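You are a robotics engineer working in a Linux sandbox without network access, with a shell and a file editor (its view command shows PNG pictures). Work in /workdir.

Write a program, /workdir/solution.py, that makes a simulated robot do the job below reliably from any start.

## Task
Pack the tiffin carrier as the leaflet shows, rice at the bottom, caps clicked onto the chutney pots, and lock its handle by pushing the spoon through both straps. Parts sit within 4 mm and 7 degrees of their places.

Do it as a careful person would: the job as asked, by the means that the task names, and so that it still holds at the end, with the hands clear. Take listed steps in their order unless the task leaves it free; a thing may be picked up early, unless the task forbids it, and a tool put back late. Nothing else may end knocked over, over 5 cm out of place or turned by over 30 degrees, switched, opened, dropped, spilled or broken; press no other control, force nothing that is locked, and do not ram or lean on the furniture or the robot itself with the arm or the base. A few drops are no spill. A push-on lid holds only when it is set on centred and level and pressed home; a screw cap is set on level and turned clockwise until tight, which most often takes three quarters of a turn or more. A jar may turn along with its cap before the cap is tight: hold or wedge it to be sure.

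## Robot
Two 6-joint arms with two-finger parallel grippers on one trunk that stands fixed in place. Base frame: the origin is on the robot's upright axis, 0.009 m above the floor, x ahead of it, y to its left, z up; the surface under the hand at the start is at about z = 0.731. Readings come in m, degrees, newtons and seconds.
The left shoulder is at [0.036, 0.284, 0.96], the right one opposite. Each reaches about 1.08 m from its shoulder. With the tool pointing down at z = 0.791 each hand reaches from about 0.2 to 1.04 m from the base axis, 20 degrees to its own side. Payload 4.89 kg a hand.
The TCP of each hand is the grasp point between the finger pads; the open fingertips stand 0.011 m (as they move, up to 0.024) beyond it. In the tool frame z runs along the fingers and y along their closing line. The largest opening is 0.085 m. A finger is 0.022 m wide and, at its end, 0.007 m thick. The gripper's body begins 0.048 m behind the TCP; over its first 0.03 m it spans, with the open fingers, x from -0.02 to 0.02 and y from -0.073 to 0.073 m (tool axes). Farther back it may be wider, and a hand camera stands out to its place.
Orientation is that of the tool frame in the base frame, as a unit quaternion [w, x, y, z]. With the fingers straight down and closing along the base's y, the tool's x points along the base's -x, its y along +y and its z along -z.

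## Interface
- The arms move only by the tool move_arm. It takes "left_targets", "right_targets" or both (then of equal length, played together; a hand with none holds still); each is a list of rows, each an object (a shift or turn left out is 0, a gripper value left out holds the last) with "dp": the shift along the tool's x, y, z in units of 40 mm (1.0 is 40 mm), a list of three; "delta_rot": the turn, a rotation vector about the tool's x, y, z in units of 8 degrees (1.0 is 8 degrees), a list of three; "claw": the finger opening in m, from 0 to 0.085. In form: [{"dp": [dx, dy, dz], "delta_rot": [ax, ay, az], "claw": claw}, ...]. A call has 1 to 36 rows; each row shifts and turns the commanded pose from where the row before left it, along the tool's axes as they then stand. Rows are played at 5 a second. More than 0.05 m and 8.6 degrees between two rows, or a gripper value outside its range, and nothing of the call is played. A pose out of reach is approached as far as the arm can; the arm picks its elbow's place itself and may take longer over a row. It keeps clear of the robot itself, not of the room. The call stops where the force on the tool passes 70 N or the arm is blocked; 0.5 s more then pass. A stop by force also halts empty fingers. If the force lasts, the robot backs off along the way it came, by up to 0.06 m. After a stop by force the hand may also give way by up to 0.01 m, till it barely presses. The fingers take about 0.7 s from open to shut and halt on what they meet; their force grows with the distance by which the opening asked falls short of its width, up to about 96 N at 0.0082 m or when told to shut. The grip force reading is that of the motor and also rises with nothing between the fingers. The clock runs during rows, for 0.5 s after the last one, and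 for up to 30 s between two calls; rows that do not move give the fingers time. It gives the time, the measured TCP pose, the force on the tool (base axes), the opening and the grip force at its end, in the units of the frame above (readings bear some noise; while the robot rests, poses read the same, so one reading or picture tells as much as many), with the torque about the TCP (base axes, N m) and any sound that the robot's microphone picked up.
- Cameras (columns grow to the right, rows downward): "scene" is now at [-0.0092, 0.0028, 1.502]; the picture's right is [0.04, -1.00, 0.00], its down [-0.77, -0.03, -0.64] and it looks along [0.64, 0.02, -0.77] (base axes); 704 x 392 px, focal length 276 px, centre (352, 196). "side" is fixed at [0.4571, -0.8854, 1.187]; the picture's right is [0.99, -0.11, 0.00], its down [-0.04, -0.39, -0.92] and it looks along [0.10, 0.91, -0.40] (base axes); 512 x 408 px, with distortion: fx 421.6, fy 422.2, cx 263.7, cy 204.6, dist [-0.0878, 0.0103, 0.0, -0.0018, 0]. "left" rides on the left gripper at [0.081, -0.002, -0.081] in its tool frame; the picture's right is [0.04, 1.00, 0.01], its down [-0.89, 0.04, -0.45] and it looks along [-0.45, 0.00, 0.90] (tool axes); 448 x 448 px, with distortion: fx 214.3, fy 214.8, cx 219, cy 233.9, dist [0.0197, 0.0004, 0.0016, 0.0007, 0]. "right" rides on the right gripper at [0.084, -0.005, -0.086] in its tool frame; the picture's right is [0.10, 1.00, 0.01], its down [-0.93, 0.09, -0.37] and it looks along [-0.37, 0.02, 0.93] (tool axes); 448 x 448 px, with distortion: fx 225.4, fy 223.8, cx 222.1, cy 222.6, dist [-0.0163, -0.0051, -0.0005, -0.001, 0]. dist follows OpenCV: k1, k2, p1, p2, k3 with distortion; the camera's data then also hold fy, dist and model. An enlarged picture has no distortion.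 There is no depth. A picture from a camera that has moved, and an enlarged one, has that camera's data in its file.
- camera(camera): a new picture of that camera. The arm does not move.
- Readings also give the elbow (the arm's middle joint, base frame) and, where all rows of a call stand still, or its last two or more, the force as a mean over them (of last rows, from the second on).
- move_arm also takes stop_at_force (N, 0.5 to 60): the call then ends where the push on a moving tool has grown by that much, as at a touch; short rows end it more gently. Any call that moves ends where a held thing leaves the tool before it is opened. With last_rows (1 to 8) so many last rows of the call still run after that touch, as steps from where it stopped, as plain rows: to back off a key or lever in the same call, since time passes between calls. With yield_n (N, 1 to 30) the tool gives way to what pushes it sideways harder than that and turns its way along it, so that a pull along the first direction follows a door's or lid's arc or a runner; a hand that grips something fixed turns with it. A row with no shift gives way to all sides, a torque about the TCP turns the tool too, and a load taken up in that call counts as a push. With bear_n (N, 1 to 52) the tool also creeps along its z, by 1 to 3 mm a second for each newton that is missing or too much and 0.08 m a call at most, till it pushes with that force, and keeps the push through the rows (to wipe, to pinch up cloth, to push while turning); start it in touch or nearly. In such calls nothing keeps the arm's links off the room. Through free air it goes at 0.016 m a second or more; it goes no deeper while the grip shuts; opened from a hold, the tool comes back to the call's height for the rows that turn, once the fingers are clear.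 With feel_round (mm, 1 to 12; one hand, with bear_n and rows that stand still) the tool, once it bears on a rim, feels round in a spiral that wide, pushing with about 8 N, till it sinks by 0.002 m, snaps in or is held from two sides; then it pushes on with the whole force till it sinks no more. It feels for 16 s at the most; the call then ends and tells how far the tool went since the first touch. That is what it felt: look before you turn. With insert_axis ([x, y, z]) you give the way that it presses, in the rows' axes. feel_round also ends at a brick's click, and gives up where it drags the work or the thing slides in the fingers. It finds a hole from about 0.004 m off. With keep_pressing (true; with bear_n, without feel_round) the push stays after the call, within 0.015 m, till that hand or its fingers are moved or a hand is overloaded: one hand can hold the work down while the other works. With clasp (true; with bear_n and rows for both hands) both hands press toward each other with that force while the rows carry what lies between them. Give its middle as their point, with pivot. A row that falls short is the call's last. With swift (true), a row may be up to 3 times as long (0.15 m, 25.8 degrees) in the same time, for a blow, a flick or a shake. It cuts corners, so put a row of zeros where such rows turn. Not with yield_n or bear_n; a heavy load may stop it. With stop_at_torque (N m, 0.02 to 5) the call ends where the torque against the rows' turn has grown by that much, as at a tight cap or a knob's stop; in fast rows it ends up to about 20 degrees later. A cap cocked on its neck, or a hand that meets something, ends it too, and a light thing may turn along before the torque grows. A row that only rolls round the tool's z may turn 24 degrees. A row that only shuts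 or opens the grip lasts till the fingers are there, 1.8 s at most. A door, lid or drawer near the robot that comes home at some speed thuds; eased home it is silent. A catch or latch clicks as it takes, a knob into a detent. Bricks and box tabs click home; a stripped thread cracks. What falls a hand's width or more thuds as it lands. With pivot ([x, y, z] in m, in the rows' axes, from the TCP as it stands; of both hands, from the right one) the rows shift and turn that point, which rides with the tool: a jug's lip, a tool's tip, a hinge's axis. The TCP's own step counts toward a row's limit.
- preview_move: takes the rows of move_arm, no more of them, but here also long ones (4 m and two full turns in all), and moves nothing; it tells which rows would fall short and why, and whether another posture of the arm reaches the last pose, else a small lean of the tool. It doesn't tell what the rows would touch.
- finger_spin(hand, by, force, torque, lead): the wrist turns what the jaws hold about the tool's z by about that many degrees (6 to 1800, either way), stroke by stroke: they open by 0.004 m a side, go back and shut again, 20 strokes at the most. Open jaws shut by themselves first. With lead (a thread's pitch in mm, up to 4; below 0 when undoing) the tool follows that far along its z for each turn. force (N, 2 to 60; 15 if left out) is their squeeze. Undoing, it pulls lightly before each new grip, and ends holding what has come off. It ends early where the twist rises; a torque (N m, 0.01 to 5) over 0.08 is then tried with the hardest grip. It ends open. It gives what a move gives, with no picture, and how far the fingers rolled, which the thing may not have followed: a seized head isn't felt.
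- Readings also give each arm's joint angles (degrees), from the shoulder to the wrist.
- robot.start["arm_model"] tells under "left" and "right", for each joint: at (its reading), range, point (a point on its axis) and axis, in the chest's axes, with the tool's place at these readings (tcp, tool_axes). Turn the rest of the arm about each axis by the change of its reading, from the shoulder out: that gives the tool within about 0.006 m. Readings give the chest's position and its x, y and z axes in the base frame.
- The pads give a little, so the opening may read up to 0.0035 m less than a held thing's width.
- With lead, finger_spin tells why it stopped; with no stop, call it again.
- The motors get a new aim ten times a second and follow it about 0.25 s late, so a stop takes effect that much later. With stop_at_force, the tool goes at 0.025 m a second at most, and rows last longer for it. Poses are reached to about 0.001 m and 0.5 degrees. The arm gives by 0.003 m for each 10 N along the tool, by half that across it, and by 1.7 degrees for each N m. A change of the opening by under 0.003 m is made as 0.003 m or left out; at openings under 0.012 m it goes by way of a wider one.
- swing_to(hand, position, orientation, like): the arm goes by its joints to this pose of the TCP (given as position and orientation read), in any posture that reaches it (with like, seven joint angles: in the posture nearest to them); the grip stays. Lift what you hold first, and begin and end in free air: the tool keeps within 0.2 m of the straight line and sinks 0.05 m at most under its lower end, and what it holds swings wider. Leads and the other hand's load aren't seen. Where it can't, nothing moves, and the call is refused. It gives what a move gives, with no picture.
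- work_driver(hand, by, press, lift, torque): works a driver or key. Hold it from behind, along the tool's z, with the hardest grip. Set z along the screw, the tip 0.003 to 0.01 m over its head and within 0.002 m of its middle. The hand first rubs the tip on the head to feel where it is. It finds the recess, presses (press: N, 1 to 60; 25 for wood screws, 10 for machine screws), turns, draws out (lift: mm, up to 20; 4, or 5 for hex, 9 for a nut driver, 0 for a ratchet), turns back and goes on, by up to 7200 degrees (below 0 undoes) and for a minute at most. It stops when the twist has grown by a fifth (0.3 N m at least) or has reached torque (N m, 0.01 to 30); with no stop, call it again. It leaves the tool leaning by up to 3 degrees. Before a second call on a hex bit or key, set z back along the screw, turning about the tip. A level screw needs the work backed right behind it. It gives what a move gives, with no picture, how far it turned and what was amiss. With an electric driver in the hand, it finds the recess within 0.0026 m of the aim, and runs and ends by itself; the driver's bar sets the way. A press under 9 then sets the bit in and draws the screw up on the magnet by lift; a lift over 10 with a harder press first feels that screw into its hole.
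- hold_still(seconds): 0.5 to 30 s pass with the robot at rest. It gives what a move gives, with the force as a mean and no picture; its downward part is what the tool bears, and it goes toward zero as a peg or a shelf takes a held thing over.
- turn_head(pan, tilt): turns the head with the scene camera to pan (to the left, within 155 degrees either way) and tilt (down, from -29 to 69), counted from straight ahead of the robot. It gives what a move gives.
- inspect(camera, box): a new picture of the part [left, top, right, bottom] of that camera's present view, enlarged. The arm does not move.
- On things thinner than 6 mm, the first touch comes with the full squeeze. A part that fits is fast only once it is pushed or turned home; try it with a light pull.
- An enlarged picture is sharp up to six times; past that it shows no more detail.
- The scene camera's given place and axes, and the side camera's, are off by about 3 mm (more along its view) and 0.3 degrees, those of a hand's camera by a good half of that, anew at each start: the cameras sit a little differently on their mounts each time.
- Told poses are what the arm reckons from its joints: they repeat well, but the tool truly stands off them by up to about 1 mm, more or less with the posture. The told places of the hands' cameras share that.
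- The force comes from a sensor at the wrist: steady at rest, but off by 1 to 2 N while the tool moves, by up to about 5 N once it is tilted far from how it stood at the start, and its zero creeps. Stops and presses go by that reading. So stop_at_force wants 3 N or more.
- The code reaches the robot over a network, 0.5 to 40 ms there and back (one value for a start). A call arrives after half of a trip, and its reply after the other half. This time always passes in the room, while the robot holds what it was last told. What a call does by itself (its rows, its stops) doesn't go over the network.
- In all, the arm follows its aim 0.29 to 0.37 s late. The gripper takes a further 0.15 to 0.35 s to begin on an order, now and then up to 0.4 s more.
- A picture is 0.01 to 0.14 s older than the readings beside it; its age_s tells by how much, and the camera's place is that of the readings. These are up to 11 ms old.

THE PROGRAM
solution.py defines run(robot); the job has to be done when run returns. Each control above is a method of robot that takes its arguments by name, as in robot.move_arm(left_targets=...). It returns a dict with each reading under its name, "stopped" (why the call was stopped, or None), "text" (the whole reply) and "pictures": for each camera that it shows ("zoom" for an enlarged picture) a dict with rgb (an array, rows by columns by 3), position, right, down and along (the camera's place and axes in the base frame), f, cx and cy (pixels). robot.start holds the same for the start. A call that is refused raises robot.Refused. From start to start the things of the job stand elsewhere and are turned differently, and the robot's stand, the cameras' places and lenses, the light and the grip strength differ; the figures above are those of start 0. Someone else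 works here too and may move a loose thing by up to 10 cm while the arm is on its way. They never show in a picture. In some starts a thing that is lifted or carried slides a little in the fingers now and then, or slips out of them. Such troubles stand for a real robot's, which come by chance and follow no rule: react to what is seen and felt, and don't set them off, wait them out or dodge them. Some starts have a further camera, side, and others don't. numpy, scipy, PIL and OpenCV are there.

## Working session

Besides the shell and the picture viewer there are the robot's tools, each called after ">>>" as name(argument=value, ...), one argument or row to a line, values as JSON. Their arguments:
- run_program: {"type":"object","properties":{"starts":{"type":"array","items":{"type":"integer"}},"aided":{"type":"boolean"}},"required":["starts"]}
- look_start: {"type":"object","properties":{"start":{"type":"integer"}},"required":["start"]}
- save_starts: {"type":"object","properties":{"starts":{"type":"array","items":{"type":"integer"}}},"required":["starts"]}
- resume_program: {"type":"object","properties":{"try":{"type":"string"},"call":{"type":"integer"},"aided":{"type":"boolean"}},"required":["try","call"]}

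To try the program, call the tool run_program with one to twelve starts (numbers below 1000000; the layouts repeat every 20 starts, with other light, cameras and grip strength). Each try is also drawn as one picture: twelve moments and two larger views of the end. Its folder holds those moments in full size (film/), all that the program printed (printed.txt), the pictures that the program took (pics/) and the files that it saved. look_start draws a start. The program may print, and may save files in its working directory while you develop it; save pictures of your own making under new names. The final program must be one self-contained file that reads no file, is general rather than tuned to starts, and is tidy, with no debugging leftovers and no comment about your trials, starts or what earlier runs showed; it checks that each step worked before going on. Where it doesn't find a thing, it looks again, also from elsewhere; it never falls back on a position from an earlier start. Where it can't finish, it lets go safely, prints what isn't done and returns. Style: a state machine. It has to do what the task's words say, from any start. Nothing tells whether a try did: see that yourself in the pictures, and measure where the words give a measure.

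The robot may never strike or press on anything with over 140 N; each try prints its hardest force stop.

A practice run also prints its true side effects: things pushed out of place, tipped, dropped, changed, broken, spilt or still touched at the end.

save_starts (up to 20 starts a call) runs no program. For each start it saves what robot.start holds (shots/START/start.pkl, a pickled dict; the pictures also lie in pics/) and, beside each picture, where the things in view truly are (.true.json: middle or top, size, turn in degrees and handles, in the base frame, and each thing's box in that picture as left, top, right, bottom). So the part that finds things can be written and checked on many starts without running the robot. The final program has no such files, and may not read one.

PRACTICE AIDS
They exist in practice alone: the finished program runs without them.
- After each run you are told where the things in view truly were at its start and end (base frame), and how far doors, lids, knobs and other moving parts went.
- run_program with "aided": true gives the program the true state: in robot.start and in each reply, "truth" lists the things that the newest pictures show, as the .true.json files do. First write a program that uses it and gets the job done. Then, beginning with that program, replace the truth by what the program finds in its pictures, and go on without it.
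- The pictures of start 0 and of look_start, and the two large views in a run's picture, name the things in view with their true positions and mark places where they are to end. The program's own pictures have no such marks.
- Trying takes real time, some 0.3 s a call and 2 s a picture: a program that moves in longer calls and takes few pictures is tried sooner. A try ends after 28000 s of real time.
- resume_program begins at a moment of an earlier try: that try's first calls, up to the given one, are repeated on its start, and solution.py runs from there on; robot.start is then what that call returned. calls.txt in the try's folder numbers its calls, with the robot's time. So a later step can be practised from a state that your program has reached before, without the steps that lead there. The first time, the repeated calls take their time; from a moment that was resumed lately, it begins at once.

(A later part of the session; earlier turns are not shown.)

```bash
cd /workdir && cat src/i_job.py
```

```text
# ----------------------------------------------------------------------------------------------------- the job

class State(Enum):
    SURVEY = auto()
    CALIBRATE = auto()
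    CHOOSE = auto()
    SEARCH = auto()
    LOOK = auto()
    PLAN = auto()
    TAKE = auto()
    AIM = auto()
    PLACE = auto()
    PRESS = auto()
    CHECK = auto()
    RECOVER = auto()
    FINISH = auto()


SURFACE_GUESS = 740.0
TROUBLES_A_STEP = 8
CALIBRATION_VIEWS = [((0, 0, 1), 270, 0), ((-0.5, 0, 1), 290, 0), ((0, -0.5, 1), 300, -90), ((0.35, 0, 1), 290, -45),
                     ((0, 0.5, 1), 300, 0), ((-0.2, 0, 1), 280, 90), ((0, 0, 1), 430, 45)]


class Packer:
    """The state machine. Each state is the method of its name, which returns the next state or raises Trouble."""

    def __init__(self, robot):
        self.robot = robot
        self.head = Camera(robot, "scene")
        self.arms = [Arm(robot, "left"), Arm(robot, "right")]
        self.bench = None
        self.packed = {}        # the parts in place, by the name of their step
        self.troubles = 0       # in the present step
        self.part = None        # the part at work,
        self.seat = None        # where it is going,
        self.visit = None       # how the hand gets to it or to its seat,
        self.held = None        # and its pose in the tool frame while it is gripped
        self.way_out = []       # the poses that lead the hand back to the safe height

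    def run(self, state=State.SURVEY):
        while state:
            try:
                state = getattr(self, state.name.lower())()
            except (Trouble, self.robot.Refused) as trouble:
                print(f"{self.step.name if self.step else 'end'}: {trouble}")
                self.troubles += 1
                state = state is not State.FINISH and (State.RECOVER if self.troubles < TROUBLES_A_STEP else State.FINISH)
        undone = [step.name for step in STEPS if step.name not in self.packed]
        print("Not done: " + ", ".join(undone) if undone else "The tiffin carrier is packed and locked.")

    # ---- states

    def survey(self):
        """Finds the frame, the leaflet and the loose parts roughly, from afar."""
        for arm in self.arms:
            arm.move(arm.parking)
        for eye, y in product([self.head] + self.arms, (0, 250, -250)):
            sights = [(eye.view(middle, 180), middle, (170, 200)) for middle in lattice((520, 800), y, SURFACE_GUESS)]
            frame = best_of(find for sight, scale in product(sights, span(0.9, 1.16, 0.02))
                            for find in recognise(FRAME, *sight, scale))
            if frame:
                break
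        else:
            raise Trouble("the frame is nowhere to be seen")
        self.bench = bench = Bench(frame.pose, frame.scale)
        behind = bench.board @ (0, -170, 0)
        leaflet = best_of(recognise(LEAFLET, self.head.view(behind, 230), behind, (100, 170), 1.0))
        bench.parts.append(Part(LEAFLET, leaflet.pose if leaflet else Pose(behind), loose=False))
        self.move_in()
        bench.notice(self.head_sights())
        return State.CALIBRATE

    def calibrate(self):
        """Learns how each hand's camera sits, and the size of the parts, from views round a tin."""
        bench, scales, frame_views = self.bench, [], []
        for arm in self.arms:
            self.use(arm)
            tins = [part for part in bench.loose() if part.kind in TINS]
            if not tins:
                raise Trouble("no tin is to be seen")
            tin = min(tins, key=lambda part: apart(part.pose.p, arm.shoulder))
            views = [self.views(self.middle(tin), 95, [direction], distance, yaw)[0]
                     for direction, distance, yaw in CALIBRATION_VIEWS]
            found = fit(ANY_TIN, views, triangulate(ANY_TIN, views, tin.pose, bench.scale, 30), bench.scale,
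                        (8, 8, 8, 0, 0, 0, 0.03, 2, 2, 2, 0.2, 0.2, 0.2), (6, 4, 3, 2, 1, 0.6, 0.6))
            if found.quality < 0.5:
                raise Trouble(f"the views of the {arm.name} camera don't agree")
            arm.camera.correction = arm.camera.correction @ found.correction
            scales.append(found.scale)
            bench.anchor(Pose((*bench.board.p[:2], found.pose.p[2]), bench.board.axes), np.mean(scales))
            frame_views += self.stereo(bench.board.p + 60 * UP, 130)
        found = measure(FRAME, frame_views, bench.board, bench.scale, 30)
        if found.quality < 0.4:
            raise Trouble("the frame isn't where it seemed to be")
        bench.anchor(found.pose, bench.scale)
        self.move_in()
        self.packed["frame"] = bench.frame
        return State.CHOOSE

    def choose(self):
        if not self.step:
            return State.FINISH
        parts = self.bench.loose(self.step.kind)
        if not parts:
            return State.SEARCH
        self.part = min(parts, key=lambda part: (not self.bench.in_carrier(part.pose.p), part.tries))
        self.part.tries += 1
        return State.LOOK

    def search(self):
        """Looks for a missing part with the head's camera, then with the hands' cameras all over the bench."""
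        bench = self.bench
        self.travel(self.arm.parking)
        bench.notice(self.head_sights())
        for x, y in product((400, 150, -150, -400), (-150, 30, 210)):
            if bench.loose(self.step.kind):
                break
            self.use(self.arms[x < 0])
            middle = bench.board @ (x, y, 0)
            bench.notice([(self.views(middle, 200, [UP], 400)[0], middle, (140, 170))])
        if not bench.loose(self.step.kind):
            raise Trouble("it is nowhere to be seen")
        return State.CHOOSE

    def look(self):
        """Measures the part and its neighbours."""
        bench, part = self.bench, self.part
        self.use(self.arms[bool(bench.aside(part.pose.p) < 0) or part.kind is SPOON])
        views = self.stereo(self.middle(part), part.kind.radius / 2 + 100)
        bench.notice([(view, np.r_[part.pose.p[:2], bench.board.p[2]], (120, 120)) for view in views])
        for other in bench.loose():
            if apart(other.pose.p, part.pose.p) < other.kind.radius / 2 + part.kind.radius / 2 + 85:
                if bench.in_carrier(other.pose.p):
                    guess = other.pose.raised(self.true_seat().p[2] - other.pose.p[2])
                    found = measure(other.kind.on_any_ground, views, guess, bench.scale, seated=True)
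                else:
                    found = measure(other.kind, views, other.pose, bench.scale)
                if found.quality > 0.45 and bench.vacant(found.pose.p, other):
                    other.pose = found.pose
                elif other is part:
                    bench.parts.remove(part)
        if part not in bench.parts:
            raise Trouble("it isn't where it was last seen")
        return self.accept() if self.sits_right() else State.PLAN

    def plan(self):
        """Chooses hand and grip. A part that no grip gets to its seat goes to a free spot first."""
        bench, part = self.bench, self.part
        arms = [arm for arm in self.arms if arm.side * bench.aside(part.pose.p) > -200]
        for self.seat in (self.true_seat(), bench.free_spot(part)):
            visits = [plan_take(arm, bench, part, self.seat) for arm in arms]
            for arm, visit in zip(arms, visits):
                if visit and arm is not self.arm:
                    visit.cost += 0.15
            self.visit = cheapest(visits)
            if self.visit:
                self.use(next(arm for arm, visit in zip(arms, visits) if visit is self.visit))
                return State.TAKE
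        raise Trouble("no hand can get at it")

    def take(self):
        arm, part, scale = self.arm, self.part, self.bench.scale
        grip = part.pose.inverse() @ self.visit.goal
        self.approach(self.visit, grip.inverse() @ (scale * part.kind.solid), HOLDS[part.kind].width * scale + OPEN_TO_TAKE)
        view = arm.view(self.middle(part), part.kind.radius * scale + 15)
        found = fit(part.kind, [view], part.pose, scale, (1, 1, 1, 0, 0, 0.5 * bool(part.kind.period)))
        if found.quality < 0.4:
            raise Trouble("it has moved")
        part.pose = found.pose
        goal = part.pose @ grip
        arm.settle(goal.moved(0.7 * LIFT))
        if arm.feel(goal, 4, speed=12, near=3) > 3:
            raise Trouble("the fingers met something")
        self.close_on(HOLDS[part.kind])
        self.held = grip.inverse()
        if part.kind is SPOON and part.pose.p[2] > self.bench.board.p[2] + TIN_HEIGHT:
            self.way_out = [pose.moved(part.pose.axes[:, 0] * SPOON_STROKE * scale) for pose in (goal, self.way_out[1])]
        if arm.feel(self.way_out[0], 9 if part.kind in TINS else 5, speed=25):
            self.let_go(OPEN_TO_TAKE)
            self.way_out = [aloft(arm, self.bench, arm.goal)]
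            raise Trouble("it doesn't come free")
        self.way_out.pop(0)
        self.measure_load()
        self.withdraw()
        return State.AIM

    def aim(self):
        """Measures the seat with the hand turned as it will be there, so that the camera's errors cancel."""
        arm, bench = self.arm, self.bench
        self.find_way_in()
        if bench.in_carrier(self.seat.p):
            base = self.packed[self.step.base]
            base = Part(STRAPS, base.pose) if self.part.kind is HANDLE else base
            tool = Pose(axes=self.visit.goal.axes)
            ahead, views = np.arcsin(tool.axes[2, 0]) / 2 + 0.05, []
            for side in (0.25, -0.25):
                back = tool @ unit(np.array([np.sin(ahead), side, -np.cos(ahead)]))
                pose = tool.moved(self.middle(base) + 200 * back) @ Pose(-arm.camera.mount.p)
                pose = pose.moved(back * (aloft(arm, bench, pose, self.load).p[2] - pose.p[2]) / back[2])
                self.travel(arm.drawn_in(aloft(arm, bench, pose, self.load)), rest=2)
                views.append(arm.view(self.middle(base), 125 if base.kind is FRAME else base.kind.radius * 1.2 + 20))
            self.remeasure(base, views)
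            self.seat = self.true_seat()
        self.measure_load()
        self.find_way_in()
        return State.PLACE

    def place(self):
        arm, hold = self.arm, HOLDS[self.part.kind]
        self.approach(self.visit, self.load)
        arm.settle(self.visit.hover)
        self.land(self.visit, 5.0 if hold.soft else 4.0)
        self.part.pose = self.seat
        self.let_go(hold.play)
        self.withdraw()
        if not self.bench.in_carrier(self.seat.p):
            raise Trouble("it was set aside for a better grip")
        return State.CHECK

    def check(self):
        """Looks whether the part sits where the leaflet has it."""
        part, scale = self.part, self.bench.scale
        around = self.top_tin if part.kind.small else part
        views = self.stereo(self.middle(around), around.kind.radius * scale + 15, spread=0.2)
        if around is not part:
            self.remeasure(around, views)
        found = measure(part.kind.on_any_ground, views, self.true_seat(), scale, 12, twist=6, seated=True)
        if found.quality < 0.3:
            raise Trouble("it isn't to be seen in its place")
        part.pose = found.pose
        if not self.sits_right():
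            raise Trouble("it doesn't sit right")
        return self.accept()

    def press(self):
        """Presses a cap with the fingertips, harder and harder, until it clicks."""
        for arm in sorted(self.arms, key=lambda arm: arm is not self.arm):
            if visit := plan_press(arm, self.bench, self.part):
                break
        else:
            raise Trouble("no hand can press it")
        self.use(arm)
        self.approach(visit, None, PRESS_OPENING)
        arm.feel(visit.goal.raised(-4), 3, speed=7, near=8)
        for force in (20, 35, 52):
            if not any(arm.clicked for arm in self.arms):
                arm.play([{}] * 10, bear_n=force)
        arm.goal = Pose(arm.pose.p, arm.goal.axes)
        self.withdraw()
        if not any(arm.clicked for arm in self.arms):
            raise Trouble("it didn't click")
        return self.tick_off()

    def recover(self):
        """Brings the hand back to the safe height, and goes on with the part or looks for it anew."""
        self.get_clear()
        if not self.packed:
            return State.SURVEY
        if not self.held:
            return State.CHOOSE
        if self.troubles % 3 == 0:
            self.seat = self.bench.free_spot(self.part)
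        return State.AIM

    def finish(self):
        """Sets down what is still held, and takes the hand away."""
        self.get_clear()
        if self.held:
            self.seat = self.bench.free_spot(self.part)
            self.find_way_in()
            self.approach(self.visit, self.load)
            self.arm.feel(self.visit.goal, 4, speed=10, near=5)
            self.let_go(OPEN_TO_TAKE)
            self.withdraw()
        self.travel(self.arm.parking)

    # ---- what is being done

    @property
    def step(self):
        return next((step for step in STEPS if step.name not in self.packed), None)

    @property
    def load(self):
        return self.held @ (self.bench.scale * self.part.kind.solid)

    def middle(self, part):
        return part.pose @ (UP * part.kind.level * self.bench.scale)

    def true_seat(self):
        seat = self.step.seat
        return self.packed[self.step.base].pose.levelled() @ Pose(seat.p * self.bench.scale, seat.axes)

    @property
    def top_tin(self):
        return [part for part in self.packed.values() if part.kind in TINS][-1]

    def sits_right(self):
        error = self.true_seat().inverse() @ self.part.pose
        return np.linalg.norm(error.p) < 4 and error.tilt < (7 if self.part.kind.small else 2)

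    def accept(self):
        return State.PRESS if self.part.kind is CAP else self.tick_off()

    def find_way_in(self):
        self.visit = plan_release(self.arm, self.bench, self.part, self.seat, self.held.inverse())
        if not self.visit:
            raise Trouble("the hand can't get it to its place")

    def tick_off(self):
        self.part.loose = False
        self.packed[self.step.name] = self.part
        self.troubles = 0
        for arm in self.arms:
            arm.clicked = False
        return State.CHOOSE

    # ---- seeing

    def head_sights(self):
        middles = self.bench.board @ lattice((370, 0, -370), (-130, 170), 0)
        return [(self.head.view(middle, 180), middle, (170, 210)) for middle in middles]

    def views(self, point, radius, directions, distance=300, yaw=None):
        views = []
        for pose in vantages(self.arm, self.bench, point, directions, distance, yaw):
            self.travel(pose, rest=2)
            views.append(self.arm.view(point, radius))
        return views

    def stereo(self, point, radius, spread=0.28):
        """Two views from above, past the carrier's sides."""
        outward = self.bench.board.axes[:, 0] if self.bench.in_carrier(point) else point - self.bench.board.p
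        across = spread * unit(np.cross(UP, outward))
        return self.views(point, radius, [UP + across, UP - across], 260)

    def remeasure(self, part, views):
        """Brings the pose of a part of the carrier up to date: the stack shifts a little as it grows."""
        scale = self.bench.scale
        kind = part.kind.on_any_ground
        guess = part.pose if kind is STRAPS else triangulate(kind, views, part.pose, scale, 12, height_known=True)
        slack = 3, 3, 0.2 if part.kind in (STRAPS, HANDLE) else 3, 0, 0, 1.5 * bool(kind.period)
        found = fit(kind, views, guess, scale, slack)
        if found.quality < 0.3:
            raise Trouble(f"the {part.kind.name} isn't to be seen in its place")
        part.pose = found.pose
        frame = self.bench.frame
        if part.kind in TINS:
            frame.pose = Pose((*part.pose.p[:2], frame.pose.p[2]), part.pose.axes)
            found = fit(STRAPS, views, frame.pose, scale, (2, 1, 1, 0, 0, 1))
        if part.kind in (*TINS, STRAPS) and found.quality > 0.5:
            frame.pose = found.pose

    def measure_load(self):
        """Makes sure that the part is still in the fingers, sees how it sits there, and tells how far it has slid."""
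        arm, kind, scale = self.arm, self.part.kind, self.bench.scale
        if not self.still_holds():
            raise Trouble("it slipped out of the fingers")
        before = self.load
        view = arm.view(arm.pose @ self.held @ (UP * kind.level * scale), 1.3 * kind.radius * scale + 5)
        found = measure_held(kind, [view], arm.pose, self.held, scale)
        if found.quality > 0.4:
            self.held = arm.pose.inverse() @ found.pose
        return np.linalg.norm(self.load - before, axis=1).max()

    # ---- moving

    def move_in(self):
        """Tells the arms where the bench is, and parks them beside the carrier."""
        for arm in self.arms:
            arm.board = self.bench.board
            beside = self.bench.board @ (330 * arm.side, self.bench.board.p[0] - 420, 440)
            arm.parking = down().moved(beside)
            arm.move(arm.parking)

    def use(self, arm):
        if arm is not self.arm:
            self.travel(self.arm.parking)
            self.arm = arm

    def travel(self, pose, **options):
        self.arm.move(pose, speed=140 if self.held else 200, **options)

    def approach(self, visit, load, opening=None):
        top = aloft(self.arm, self.bench, visit.hover, load)
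        self.travel(top, opening=opening)
        self.way_out = [top]
        self.arm.move(visit.hover, speed=100, rest=2)
        self.way_out = [visit.hover, top]

    def withdraw(self):
        while self.way_out:
            self.arm.move(self.way_out[0], speed=50 if len(self.way_out) > 1 else 120)
            self.way_out.pop(0)

    def close_on(self, hold):
        """Closes in two goes, as fast fingers dent. Soft food is squeezed only until it pushes back."""
        width = hold.width * self.bench.scale
        for tighter in (0, 0.4, 0.8, 1.2):
            opening = width - hold.squeeze - tighter
            if width > 12:
                self.arm.claw(max(opening + 3.6, width + 1.3))
            self.arm.claw(opening)
            if self.arm.squeeze > 3 and abs(self.arm.opening - width) < 4 and self.arm.opening > 1.5:
                return
            if not hold.soft:
                break
        self.arm.claw(width + OPEN_TO_TAKE)
        raise Trouble("the fingers didn't get hold of it")

    def let_go(self, play):
        """Opens no wider than need be, so that the pads guide what drops."""
        self.held = None
        for wider in (0, 3):
            self.arm.claw(HOLDS[self.part.kind].width * self.bench.scale + play + wider)
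            if self.arm.squeeze < 1.2:
                break

    def still_holds(self):
        hold = HOLDS[self.part.kind]
        return self.arm.squeeze > 1.2 and self.arm.opening > max(hold.width * self.bench.scale - 4.2, 1.5)

    def land(self, visit, near):
        """Feels the way into the seat. Where the part catches on an edge, tries again a little to the side."""
        back = unit(visit.way)
        across = unit(np.cross(back, (1, 0, 0)))
        goals = [visit.goal.moved(x * across + y * np.cross(back, across))
                 for x, y, _ in np.r_[circle(0, 0, 1), circle(1.3, 0, 4), circle(2.4, 0, 8)]]
        for goal, following in zip(goals, goals[1:] + goals[:1]):
            short = self.arm.feel(goal, 4, speed=7, near=near)
            if short < near:
                return
            self.arm.move(goal.moved((short + 3) * back), following.moved((short + 3) * back), speed=20)
            if self.measure_load() > 2.5:
                raise Trouble("it has slid in the fingers")
        raise Trouble("it doesn't go into its place")

    def get_clear(self):
        if self.held and not self.still_holds():
            fallen = (self.arm.pose @ self.held).levelled()
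            level = self.true_seat() if self.bench.in_carrier(fallen.p) else self.bench.board
            self.part.pose = fallen.raised(level.p[2] - fallen.p[2])
            self.let_go(HOLDS[self.part.kind].play)
        self.withdraw()


def run(robot):
    Packer(robot).run()
```

```bash
cd /workdir && cat src/a_geometry.py src/b_gripper.py src/c_view.py src/g_arm.py
```

```text
"""Packs the tiffin carrier as its leaflet shows and locks the handle with the spoon.

Lengths are in millimetres and angles in degrees, in the robot's base frame. A part's own frame has its origin in
the middle of its foot, z up, and x along its straps, lugs or length. Sizes are nominal: the cameras measure the
one factor by which the set at hand differs from them.
"""
from dataclasses import dataclass, field, replace
from enum import Enum, auto
from functools import lru_cache, partial
from itertools import product
from operator import attrgetter

import cv2
import numpy as np
from scipy.spatial.transform import Rotation


class Trouble(Exception):
    """A step did not go as it should."""


# ---------------------------------------------------------------------------------------------------- geometry

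UP = np.array([0.0, 0.0, 1.0])


class Pose:
    """A rigid placement. It is applied to another pose, or to points, with @."""

    def __init__(self, p=(0, 0, 0), axes=np.eye(3)):
        self.p = np.array(p, float)
        self.axes = np.array(axes, float)

    def __matmul__(self, other):
        if isinstance(other, Pose):
            return Pose(self.p + self.axes @ other.p, self.axes @ other.axes)
        return np.asarray(other) @ self.axes.T + self.p

    def inverse(self):
        return Pose(-self.p @ self.axes, self.axes.T)

    def moved(self, step):
        return Pose(self.p + step, self.axes)

    def raised(self, height):
        return self.moved(UP * height)

    def levelled(self):
        return Pose(self.p, turn(z=self.yaw).axes)

    @property
    def yaw(self):
        """The turn about the upright that remains once the tilt is taken out."""
        a = self.axes
        return np.degrees(np.arctan2(a[1, 0] - a[0, 1], a[0, 0] + a[1, 1]))

    @property
    def tilt(self):
        return np.degrees(np.arccos(np.clip(self.axes[2, 2], -1, 1)))

    @property
    def rotation(self):
        return Rotation.from_matrix(self.axes).as_rotvec(degrees=True)


def shift(x=0.0, y=0.0, z=0.0):
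    return Pose((x, y, z))


def turn(x=0.0, y=0.0, z=0.0):
    return Pose(axes=cv2.Rodrigues(np.radians([x, y, z]))[0])


def down(yaw=0.0, pitch=0.0):
    """The tool pointing down, turned about the upright and then leant about its closing line."""
    return turn(z=yaw) @ turn(y=180 + pitch)


def unit(vectors):
    return vectors / (np.linalg.norm(vectors, axis=-1, keepdims=True) + 1e-12)


def wrap(angle, period=360):
    return (angle + period / 2) % period - period / 2


def apart(a, b):
    """The distance of two points as seen from above."""
    return np.linalg.norm((np.asarray(a) - b)[..., :2], axis=-1)


def circle(radius, z, count):
    angles = np.linspace(0, 2 * np.pi, count, endpoint=False)
    return np.c_[radius * np.cos(angles), radius * np.sin(angles), np.full(count, z)]


def lattice(xs, ys, zs):
    return np.stack(np.meshgrid(xs, ys, zs, indexing="ij"), -1).reshape(-1, 3).astype(float)


# ----------------------------------------------------------------------------------------------------- gripper

WIDE_OPEN = 85.0


def finger_reach(opening):
    """How far the fingertips stand beyond the TCP: they swing on links."""
    return np.sqrt(57.5 ** 2 - (opening / 2 - 5.7) ** 2) - 33


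@lru_cache(8)
def gripper_boxes(opening):
    """The hand as boxes in the tool frame, indexed by box, axis and (low, high)."""
    y, z = opening / 2, finger_reach(opening)
    finger = [(-11, 11, y, y + 7.5, z - 38, z),
              (-7.5, 7.5, y + 7.5, y + 12, z - 38, z - 6),
              (-7.5, 7.5, y + 7.5, y + 14, z - 38, z - 9),
              (-13, 13, y + 1, y + 16, z - 60, z - 38),
              (-7.5, 7.5, y + 14, y + 33, z - 60, z - 42),
              (-18, 18, 5, y + 12, -88, z - 60),
              (-6, 6, y + 12, y / 2 + 54, -58, z - 60),
              (-6, 6, 20, 71, -86, -55)]
    mirrored = [(x0, x1, -y1, -y0, z0, z1) for x0, x1, y0, y1, z0, z1 in finger]
    body = [(-13, 13, -43, 43, -110, -50), (-55, -30, -17, 17, -123, -81),
            (-38, 38, -22, 22, -240, -99), (-22, 22, -38, 38, -240, -99), (-31, 31, -31, 31, -240, -99)]
    camera = [(62, 104, -19, 19, -120, -79), (35, 75, -8, 8, -128, -101)]
    return np.array(finger + mirrored + body + camera, np.float32).reshape(-1, 3, 2)


def lowest_point(tool, opening):
    return tool.p[2] + (gripper_boxes(opening) * tool.axes[2][:, None]).min(axis=2).sum(axis=1).min()


def clearances(obstacles, tool, opening):
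    """The hand's distance from each set of points, as far as 20, leaving out what lies well below it."""
    boxes, floor = gripper_boxes(opening), lowest_point(tool, opening) - 1.5
    distances = np.full(len(obstacles), 20.0)
    for index, points in enumerate(obstacles):
        local = tool.inverse() @ points[points[:, 2] > floor]
        local = local[np.all(np.abs(local - (25, 0, -105)) < (100, 95, 155), axis=1), None].astype(np.float32)
        gaps = np.maximum(np.maximum(boxes[:, :, 0] - local, local - boxes[:, :, 1]), 0)
        distances[index] = np.sqrt(np.einsum("ijk,ijk->ij", gaps, gaps).min(initial=400))
    return distances


# ---------------------------------------------------------------------------------------------------- pictures

def camera_pose(picture):
    axes = np.array([picture["right"], picture["down"], picture["along"]]).T
    return Pose(1000 * np.array(picture["position"]), Rotation.from_matrix(axes).as_matrix())


class View:
    """An undistorted picture, where it was taken from, and the hand that may hide some of it."""

    def __init__(self, picture, correction, tool=None, opening=None):
        self.rgb = picture["rgb"]
        self.tones = cv2.GaussianBlur(16 * np.sqrt(self.rgb.astype(np.float32) + 8), (0, 0), 0.8)
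        self.pose = camera_pose(picture) @ correction
        self.focal = picture["f"]
        self.middle = np.array([picture["cx"], picture["cy"]]) - 0.5
        self.hidden = np.zeros(self.rgb.shape[:2], np.uint8)
        for box in gripper_boxes(opening)[:17] if tool else ():
            corners = self.pixels(tool @ lattice(*(box + (-1, 1))))
            cv2.fillConvexPoly(self.hidden, cv2.convexHull(np.clip(corners, -3e4, 3e4).astype(np.int32)), 1)

    def pixels(self, points):
        local = self.pose.inverse() @ points
        return self.focal * local[..., :2] / np.maximum(local[..., 2:], 1) + self.middle

    def sample(self, image, points):
        """The image's values at a two-dimensional array of points."""
        where = self.pixels(points).astype(np.float32)
        return cv2.remap(image, where, None, cv2.INTER_LINEAR, borderMode=cv2.BORDER_REPLICATE)

    def pixel_size(self, point):
        return max((self.pose.inverse() @ point)[2], 30) / self.focal

    def shows(self, points):
        """Which points lie in the picture and not behind the fingers."""
        where = self.pixels(points)
        inside = np.all((where > 3) & (where < np.array(self.rgb.shape[1::-1]) - 4), axis=-1)
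        where = (where * inside[..., None]).astype(int)
        return inside & (self.hidden[where[..., 1], where[..., 0]] == 0)


class Camera:
    """Takes enlarged pictures of a place. It rides on a hand or stands still."""

    def __init__(self, robot, name, carrier=Pose()):
        self.robot, self.name = robot, name
        self.lens = robot.camera(camera=name)["pictures"][name]
        self.mount = carrier.inverse() @ camera_pose(self.lens)
        self.correction = Pose()

    def view(self, point, radius, tool=None, opening=None):
        x, y, depth = ((tool or Pose()) @ self.mount @ self.correction).inverse() @ point
        size = np.array(self.lens["rgb"].shape[1::-1])
        half = size * np.clip(self.lens["f"] * radius / depth / size.min(), 1 / 12, 1 / 2)
        middle = self.lens["f"] * np.array([x, y]) / depth + (self.lens["cx"], self.lens["cy"])
        middle = np.clip(middle, half, size - half)
        box = [int(round(edge)) for edge in np.r_[middle - half, middle + half]]
        return View(self.robot.inspect(camera=self.name, box=box)["pictures"]["zoom"], self.correction, tool, opening)


# -------------------------------------------------------------------------------------------------------- arms

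class Arm:
    """One arm with its gripper and camera."""

    ROW_SHIFT, ROW_TURN, ROWS_A_SECOND, ROWS_A_CALL = 40.0, 8.0, 5, 36
    ELBOW_ROOM = 535.0

    def __init__(self, robot, name):
        self.robot, self.name = robot, name
        self.side = 1 if name == "left" else -1
        self.reading = robot.start
        self.goal = self.pose
        self.row_axes = self.pose.axes
        self.camera = Camera(robot, name, self.pose)

        model = robot.start["arm_model"][name]
        joints, axes = 1000 * np.array(model["point"]), np.array(model["axis"])
        self.shoulder = joints[0] + 1000 * np.array(robot.start["chest position"])
        self.span = sum(np.linalg.norm(np.cross(joints[b] - joints[a], axes[1])) for a, b in ((1, 3), (3, 4)))
        self.wrist_aside = (joints[5] - joints[0]) @ axes[1]
        self.wrist_link = abs((joints[6] - joints[5]) @ axes[5])
        self.hand_length = abs((1000 * np.array(model["tcp"]) - joints[5]) @ axes[6])
        self.parking = down().moved(self.shoulder + (440, self.wrist_aside, 220))
        self.board = turn(z=90)
        self.clicked = False

    @property
    def pose(self):
        w, x, y, z = self.reading[self.name + "_orientation"]
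        return Pose(1000 * np.array(self.reading[self.name + "_position"]), Rotation.from_quat([x, y, z, w]).as_matrix())

    @property
    def opening(self):
        return min(1000 * self.reading[self.name + "_gripper_width"], WIDE_OPEN)

    @property
    def squeeze(self):
        return self.reading[self.name + "_grip_force"]

    @property
    def force(self):
        return np.array(self.reading[self.name + "_force"])

    @property
    def touched(self):
        return "force" in str(self.reading["stopped"])

    def posture(self, tool):
        """The arm's heading at a tool pose, the tool's turn against that, and where the forearm ends."""
        wrist = tool.p - self.hand_length * tool.axes[:, 2] - self.shoulder
        heading = np.arctan2(wrist[1], wrist[0]) - np.arcsin(np.clip(self.wrist_aside / np.hypot(*wrist[:2]), -1, 1))
        across = np.array([-np.sin(heading), np.cos(heading), 0])
        joint = wrist - self.wrist_link * unit(np.cross(tool.axes[:, 2], across)) - self.wrist_aside * across
        return np.degrees(heading), wrap((tool @ turn(y=180)).yaw - np.degrees(heading)), joint

    def reaches(self, *tools):
        """Whether the poses lie within the joints' ranges and keep the forearm over the bench, away from walls."""
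        return all(abs(twist) < 155 and np.hypot(*joint[:2]) > 130 and np.linalg.norm(joint) < self.span - 12
                   and abs((self.board.inverse() @ (self.shoulder + joint))[0]) < self.ELBOW_ROOM
                   for _, twist, joint in map(self.posture, tools))

    def drawn_in(self, pose):
        """The pose, moved level towards the parking place until it is within reach."""
        inward = unit((self.parking.p - pose.p) * (1, 1, 0))
        return next((pose.moved(way * inward) for way in range(0, 200, 10) if self.reaches(pose.moved(way * inward))), pose)

    def steps(self, start, end, speed):
        """Poses along a straight line, one a row, turning the way round that the wrist allows."""
        yaws = [sum(self.posture(pose)[:2]) for pose in (start, end)]
        leans = [(down(yaw).inverse() @ pose).rotation for pose, yaw in zip((start, end), yaws)]
        swing = abs(yaws[1] - yaws[0]) + np.linalg.norm(leans[1] - leans[0])
        count = int(max(np.linalg.norm(end.p - start.p) * self.ROWS_A_SECOND / speed, swing / self.ROW_TURN)) + 1
        line = np.linspace(np.r_[start.p, leans[0], yaws[0]], np.r_[end.p, leans[1], yaws[1]], count + 1)
        return [(down(at[6]) @ turn(*at[3:6])).moved(at[:3]) for at in line[1:]]

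    def row_to(self, pose, opening):
        """The row that takes the goal to a pose. The robot rounds each row, so the next makes up for that."""
        step = np.round((pose.p - self.goal.p) @ self.row_axes, 1)
        twist = np.round((self.goal.inverse() @ pose).rotation, 2)
        self.goal = self.goal.moved(self.row_axes @ step) @ turn(*twist)
        self.row_axes = self.row_axes @ turn(*twist).axes
        row = {"dp": (step / self.ROW_SHIFT).tolist(), "delta_rot": (twist / self.ROW_TURN).tolist()}
        return row if opening is None else {**row, "claw": float(np.clip(opening, 0, WIDE_OPEN)) / 1000}

    def play(self, rows, **options):
        """Plays rows and tells whether they ran to their end."""
        self.reading = self.robot.move_arm(**{self.name + "_targets": rows}, **options)
        self.clicked |= "snap" in self.reading["text"].partition("heard:")[2]
        return not self.reading["stopped"] and "out of reach" not in self.reading["text"]

    def try_move(self, *poses, speed=200.0, opening=None, rest=1, **options):
        """Moves through the poses and tells whether the hand got there."""
        path = [self.goal]
        for pose in poses:
            path += self.steps(path[-1], pose, speed) + [pose] * rest
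        for first in range(1, len(path), self.ROWS_A_CALL):
            rows = [self.row_to(pose, opening) for pose in path[first:first + self.ROWS_A_CALL]]
            if not self.play(rows, **options):
                if np.abs([row["delta_rot"] for row in rows]).sum() * self.ROW_TURN > 0.2 or not self.touched:
                    self.goal, self.row_axes = self.pose, self.pose.axes
                self.goal = Pose(self.pose.p, self.goal.axes)
                return False
        return True

    def move(self, *poses, **options):
        if not self.try_move(*poses, **options):
            raise Trouble(f"the {self.name} arm did not get where it was sent")

    def settle(self, pose, **options):
        """Goes to a pose close by, making up for what the arm stands off its goal."""
        self.goal = self.pose
        self.move(pose, speed=60, rest=2, **options)

    def feel(self, pose, force, speed=20.0, near=0.0):
        """Moves until the hand meets something that doesn't give; returns how far short of the pose it is."""
        short = np.inf
        while not self.try_move(pose, speed=speed, stop_at_force=force):
            before, short = short, np.linalg.norm(pose.p - self.pose.p)
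            if not self.touched:
                raise Trouble(f"the {self.name} arm was stopped on its way")
            if short < near or short > before - 0.7:
                return short
        return 0.0

    def claw(self, opening):
        self.play([{"claw": float(np.clip(opening, 0, WIDE_OPEN)) / 1000}])

    def view(self, point, radius):
        return self.camera.view(point, radius, self.pose, self.opening)

    def viewpoint(self, point, direction, distance, yaw):
        """The pose whose camera sees a point, clear of the fingers, from a direction."""
        direction = unit(np.array(direction, float))
        lean = turn(*np.degrees(np.arccos(direction[2])) * unit(np.cross(UP, direction)))
        return (lean @ down(yaw, 8)).moved(point + distance * direction) @ Pose(-self.camera.mount.p)
```

```bash
cd /workdir && cat src/d_parts.py src/f_bench.py
```

```text
# ------------------------------------------------------------------------------------------------------- parts

TIN_RADIUS, TIN_HEIGHT, TIN_WALL, TIN_FLOOR, TIN_PITCH = 63.6, 47.0, 1.25, 4.5, 43.0
FRAME_FLOOR, STRAP_AT, STRAP_TOP, SLOT_SILL = 3.3, 67.6, 172.6, 155.3
BOARD_HEIGHT, DIVIDER_TOP, LINER_TOP, POT_HEIGHT, LID_HEIGHT = 11.3, 14.0, 12.5, 27.0, 18.0


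@dataclass
class Outline:
    """Edge points with their tangents.

    Seen from the eye, the part's own colour lies left of an outer edge (sense 1), right of an inner edge (-1), and
    on either side of an edge of sense 0.
    """
    points: np.ndarray
    tangents: np.ndarray
    sense: np.ndarray

    def __add__(self, other):
        return Outline(np.r_[self.points, other.points], np.r_[self.tangents, other.tangents],
                       np.r_[self.sense, other.sense])

    def __getitem__(self, which):
        return Outline(self.points[which], self.tangents[which], self.sense[which])

    def placed(self, pose, scale=1.0):
        return Outline(pose @ (scale * self.points), self.tangents @ pose.axes.T, self.sense)

    def both_ends(self):
        return self + self.placed(turn(z=180))

    def inner(self):
        return Outline(self.points, self.tangents, -self.sense)

    def either_side(self):
        return Outline(self.points, self.tangents, 0 * self.sense)


def trace(corners, spacing=2.0, closed=False):
    corners = np.array(corners, float)
    if closed:
        corners = np.r_[corners, corners[:1]]
    sides = np.diff(corners, axis=0)
    marks = np.r_[0, np.cumsum(np.linalg.norm(sides, axis=1))]
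    count = int(marks[-1] / spacing) + 1
    along = (np.arange(count) + 0.5) * marks[-1] / count
    side = np.searchsorted(marks, along) - 1
    tangents = unit(sides[side])
    return Outline(corners[side] + tangents * (along - marks[side])[:, None], tangents, np.ones(count))


def flat(corners, z, spacing=2.0, closed=False):
    return trace([(x, y, z) for x, y in corners], spacing, closed)


def ring(radius, z, spacing=2.0):
    return trace(circle(radius, z, 180), spacing, closed=True)


def silhouette(points, eye, spacing=1.5):
    """The outline of the convex solid that the points span."""
    toward = unit(eye - points.mean(axis=0))
    right = unit(np.cross((0, 1, 0), toward))
    seen = (points - eye) @ np.c_[right, np.cross(toward, right)] / ((eye - points) @ toward)[:, None]
    return trace(points[cv2.convexHull(np.float32(1000 * seen), returnPoints=False)[:, 0]], spacing, closed=True)


def revolved(profile):
    return np.vstack([circle(radius, z, 60) for radius, z in profile])


def rim(radius, wall, z, spacing):
    return ring(radius, z, spacing) + ring(radius - wall, z, spacing).inner()


TIN_RIM = rim(TIN_RADIUS, TIN_WALL, TIN_HEIGHT, 3.5)
LUG_TOP = flat([(65.5, -1.45), (74.3, -1.45), (74.3, 1.45), (65.5, 1.45)], 0, 1.2)
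LUG_BODY = lattice((62, 74.3), (-1.45, 1.45), (-9.8, 0))
LUG_PLACES = [turn(z=yaw) @ shift(0, y, TIN_HEIGHT - 9.8) for yaw, y in product((0, 180), (-10.8, 10.8))]


def tin_outline(eye):
    outline = TIN_RIM
    for place in LUG_PLACES:
        sides = silhouette(LUG_BODY, place.inverse() @ eye).either_side()
        lug = (LUG_TOP + sides[(sides.points[:, 2] < -0.5) & (sides.points[:, 0] > 65)]).placed(place)
        rays = eye - lug.points
        outline += lug[apart(lug.points + rays * (TIN_HEIGHT - lug.points[:, 2:]) / rays[:, 2:], 0) > TIN_RADIUS + 1]
    return outline


def strap_outline(eye, lowest, spacing):
    faces = STRAP_AT + np.array([-1.4, 1.4])
    corners = np.r_[lattice(faces, (-8.25, 8.25), (lowest, STRAP_TOP - 7.8)), lattice(faces, (-3.5, 3.5), STRAP_TOP)]
    strap = silhouette(corners, eye, spacing).either_side()
    return strap[strap.points[:, 2] > lowest + 1]


def straps_outline(eye, lowest=SLOT_SILL - 6, spacing=0.8):
    half_turn = turn(z=180)
    return strap_outline(eye, lowest, spacing) + strap_outline(half_turn @ eye, lowest, spacing).placed(half_turn)


def frame_outline(eye):
    floor = ring(61.6, FRAME_FLOOR, 3)
    chock = flat([(64, -9.5), (72, -9.5), (72, 9.5), (64, 9.5)], 5.7)
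    chocks = (chock.placed(turn(z=45)) + chock.placed(turn(z=-45))).both_ends()
    return floor[np.abs(floor.points[:, 1]) > 10] + chocks + straps_outline(eye, FRAME_FLOOR, 4)


def leaflet_outline(eye):
    return trace([(40, 209, 50), (0, 209, -8), (0, -209, -8), (40, -209, 50)], 4)


IDLI_BODY = revolved([(14, 0), (19.6, 2.8), (22.1, 6), (22.95, 11.7), (22.4, 13.8), (20.4, 16.1), (16.3, 18.7), (9, 21)])
CAP_BODY = revolved([(24.4, 0), (24.4, 9.8), (23.4, 11)])
LADDU_BALL = revolved([(14.6, 11.8), (15.4, 15), (15, 18.5), (11.7, 26.6), (7.5, 30.7), (3, 32)])


def pot_outline(eye):
    return rim(21.6, 1.0, POT_HEIGHT, 1.5)


def lid_outline(eye):
    return ring(64, 5.5, 3) + ring(23, LID_HEIGHT).either_side()


def handle_outline(eye):
    end = flat([(20, -12.25), (73.6, -12.25), (73.6, 12.25), (20, 12.25)], 4.0)
    slot = flat([(65.35, -9), (69.85, -9), (69.85, 9), (65.35, 9)], 4.0, 1.2, closed=True).inner()
    return (end + slot).both_ends()


def spoon_outline(eye):
    stem = flat([(55, 4.25), (-90, 4.25)], 4.2, 3) + flat([(-90, -4.25), (55, -4.25)], 4.2, 3)
    tip = flat([(-90, 4.25), (-99, 2), (-99, -2), (-90, -4.25)], 4.2, 0.4)
    bowl = trace(circle(1, 3.0, 60) * (21, 14.5, 1) + (78, 0, 0), closed=True)
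    return stem + tip + bowl[bowl.points[:, 0] > 59]


def span(low, high, spacing=6.0):
    return np.linspace(low, high, int((high - low) / spacing) + 2)


def disc(radius, z):
    points = lattice(span(-radius, radius), span(-radius, radius), z)
    return np.r_[points[apart(points, 0) < radius], ring(radius, z, 4).points]


def tin_solid(filling):
    rings = [(TIN_RADIUS - TIN_WALL / 2, z) for z in span(5, TIN_HEIGHT, 10)]
    return np.vstack([disc(60, filling)] + [ring(radius, z, 4).points for radius, z in rings] +
                     [lattice((-74, -69, 69, 74), (-12, 12), (28, 37))])


FRAME_SOLID = np.r_[disc(72, 5.7), lattice((-69, -66.2, 66.2, 69), span(-8.25, 8.25), span(0, STRAP_TOP))]
LEAFLET_SOLID = turn(y=-56).moved((-10, 0, -10)) @ lattice(span(0, 320, 10), span(-218, 218, 10), 0)
HANDLE_SOLID = np.vstack([lattice(span(-x, x), (-y, y), z)
                          for x, y, z in ((73.6, 12.3, 5), (46, 12, 18), (39, 10, 32), (31, 8, 44), (31, 8, 55))])
SPOON_SOLID = np.r_[spoon_outline(UP).points, lattice((-76, 34), span(-15, 15), 2)]
BOARD_SOLID = lattice(span(-375, 375), span(-95, 224), 0)

PALE, WARM, BLUE = np.array([0.25, 0.3, 0.45]), np.array([0.6, 0.1, -0.7]), np.array([-0.6, 0.0, 0.6])


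@dataclass(eq=False)
class Kind:
    """What the parts of one sort have in common."""
    name: str
    outline: callable           # its edges as seen from a point
    solid: np.ndarray           # points on its surface, for keeping clear of it
    radius: float
    level: float                # the height of its outline
    period: int = 0             # the turn after which it looks the same, 0 if it is round
    yaws: range = range(1)      # the turns to try when spotting it
    tint: np.ndarray = field(default_factory=lambda: PALE)

    def seen(self, pose, scale, eye):
        return self.outline(pose.inverse() @ eye / scale).placed(pose, scale)

    @property
    def small(self):
        return self.radius < 30

    @property
    def plain(self):
        """The kind without the details that are too small to spot it by."""
        return ANY_TIN if self in TINS else self

    @property
    def on_any_ground(self):
        """The kind as it is sought in front of steel or paper, where a pale part may be the darker one."""
        if self not in (IDLI, LID, HANDLE, SPOON):
            return self
        return replace(self, outline=lambda eye: self.outline(eye).either_side())


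LEAFLET = Kind("leaflet", leaflet_outline, LEAFLET_SOLID, 209, 0, 360, range(-24, 25, 2))
FRAME = Kind("frame", frame_outline, FRAME_SOLID, 72, FRAME_FLOOR, 180, range(60, 121, 3))
STRAPS = Kind("straps", straps_outline, FRAME_SOLID, 72, SLOT_SILL, 180)
ANY_TIN = Kind("tin", lambda eye: TIN_RIM, TIN_RIM.points, 74, TIN_HEIGHT)
RICE_TIN = Kind("rice tin", tin_outline, tin_solid(32.6), 74, TIN_HEIGHT, 180)
QUARTERED_TIN = Kind("quartered tin", tin_outline, tin_solid(DIVIDER_TOP), 74, TIN_HEIGHT, 180)
GREEN_TIN = Kind("green tin", tin_outline, tin_solid(LINER_TOP), 74, TIN_HEIGHT, 180)
LID = Kind("lid", lid_outline, np.r_[disc(64, 6.5), disc(40, 9.5), disc(23, LID_HEIGHT)], 64, 5.5)
HANDLE = Kind("handle", handle_outline, HANDLE_SOLID, 75, 4, 180, range(0, 180, 4))
SPOON = Kind("spoon", spoon_outline, SPOON_SOLID, 99, 4, 360, range(0, 360, 3))
CAP = Kind("cap", partial(silhouette, CAP_BODY), CAP_BODY, 24.5, 5.5, tint=BLUE)
POT = Kind("pot", pot_outline, revolved([(21.5, z) for z in (3, 11, 19, POT_HEIGHT)]), 21.5, POT_HEIGHT)
IDLI = Kind("idli", partial(silhouette, IDLI_BODY), IDLI_BODY, 23, 10.5)
LADDU = Kind("laddu", partial(silhouette, LADDU_BALL), LADDU_BALL, 16, 18, tint=WARM)
TINS = RICE_TIN, QUARTERED_TIN, GREEN_TIN


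# ------------------------------------------------------------------------------------------- what is on the bench

@dataclass(eq=False)
class Part:
    kind: Kind
    pose: Pose
    loose: bool = True
    tries: int = 0


class Bench:
    """Where the parts are, as last seen. The board's frame is that of the carrier: x to the left, y to the robot."""

    def __init__(self, frame_pose, scale):
        self.board, self.scale = frame_pose, scale
        self.frame = Part(FRAME, frame_pose, loose=False)
        self.parts = [self.frame]

    def anchor(self, frame_pose, scale):
        """Takes a better measurement of the frame, and carries the other parts along."""
        for part in self.parts:
            part.pose = Pose(frame_pose.p + (part.pose.p - self.board.p) * scale / self.scale, part.pose.axes)
        self.board = self.frame.pose = frame_pose
        self.scale = scale

    def loose(self, kind=None):
        return [part for part in self.parts if part.loose and kind in (None, part.kind)]

    def solid(self, part):
        return part.pose @ (part.kind.solid * (1 if part.kind is LEAFLET else self.scale))

    def obstacles(self, point, but=None):
        """Points on each thing that stands within a hand's length of a place."""
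        solids = [self.solid(part) for part in self.parts if part is not but] + [self.board @ (self.scale * BOARD_SOLID)]
        return [points for solid in solids if len(points := solid[apart(solid, point) < 220])]

    @property
    def table(self):
        return self.board.p[2] - BOARD_HEIGHT * self.scale

    @property
    def safe_height(self):
        """Nothing but the leaflet reaches this high."""
        return max(self.solid(part)[:, 2].max() for part in self.parts if part.kind is not LEAFLET) + 16

    def aside(self, point):
        """How far a point lies to the left of the carrier."""
        return (self.board.inverse() @ point)[0]

    def in_carrier(self, point):
        return apart(point, self.frame.pose.p) < TIN_RADIUS * self.scale

    def vacant(self, point, part):
        """Whether a part can be at a point: not under the table, and not in the place of its like."""
        return point[2] > self.table - 6 and not any(
            other.kind is part.kind and apart(other.pose.p, point) < part.kind.radius for other in self.parts if other is not part)

    def covered(self, view, point, parts):
        """Whether a view shows a point within the outline of one of the parts."""
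        pixel = tuple(map(float, view.pixels(point)))
        outlines = (part.kind.plain.seen(part.pose, self.scale, view.pose.p) for part in parts)
        hulls = [self.solid(part) if part.kind is LEAFLET else outline.points[outline.sense > 0]
                 for part, outline in zip(parts, outlines)]
        return any(cv2.pointPolygonTest(cv2.convexHull(np.float32(view.pixels(hull))), pixel, False) > 0 for hull in hulls)

    def notice(self, sights):
        """Takes in what is new in some (view, middle, extent), and forgets the places that parts have left."""
        larger = []
        for kind, (count, _, _) in SIGNS.items():
            fixed = [part for part in self.parts if not part.loose]
            count -= sum(part.kind is kind for part in fixed)
            if count == 0 or kind is LEAFLET:
                continue
            finds = [find for view, around, extent in sights for find in recognise(kind, view, around, extent, self.scale)
                     if np.all(np.abs(self.board.inverse() @ find.pose.p) < (570, 340, 100))
                     and not self.covered(view, find.pose.p + UP * kind.level, fixed + larger)]
            seen = []
            for find in sorted(finds, key=lambda find: -find.quality):
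                known = [part for part in self.loose(kind) if apart(part.pose.p, find.pose.p) < 24]
                if not known and len(seen) < count:
                    known = [Part(kind, find.pose)]
                    self.parts += known
                seen += [part for part in known if part not in seen]
            gone = [part for part in self.loose(kind) if part not in seen and (len(seen) == count or any(
                np.all(np.abs(part.pose.p - around)[:2] < extent) for _, around, extent in sights))]
            for part in gone[:max(len(self.loose(kind)) - count, 0)]:
                self.parts.remove(part)
            larger += self.loose(kind)

    def free_spot(self, part):
        """A place on the board with room round it, near the middle if possible."""
        spots = self.board @ (self.scale * lattice(span(-300, 300, 15), span(-20, 150, 15), 0))
        others = np.vstack([self.solid(other)[::3] for other in self.parts if other is not part])
        merits = [min(apart(others, spot).min() - part.kind.radius, 50) + 0.1 * apart(spot, self.board.p)
                  - 0.12 * abs(self.aside(spot)) for spot in spots]
        return Pose(spots[np.argmax(merits)], self.board.axes)
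```

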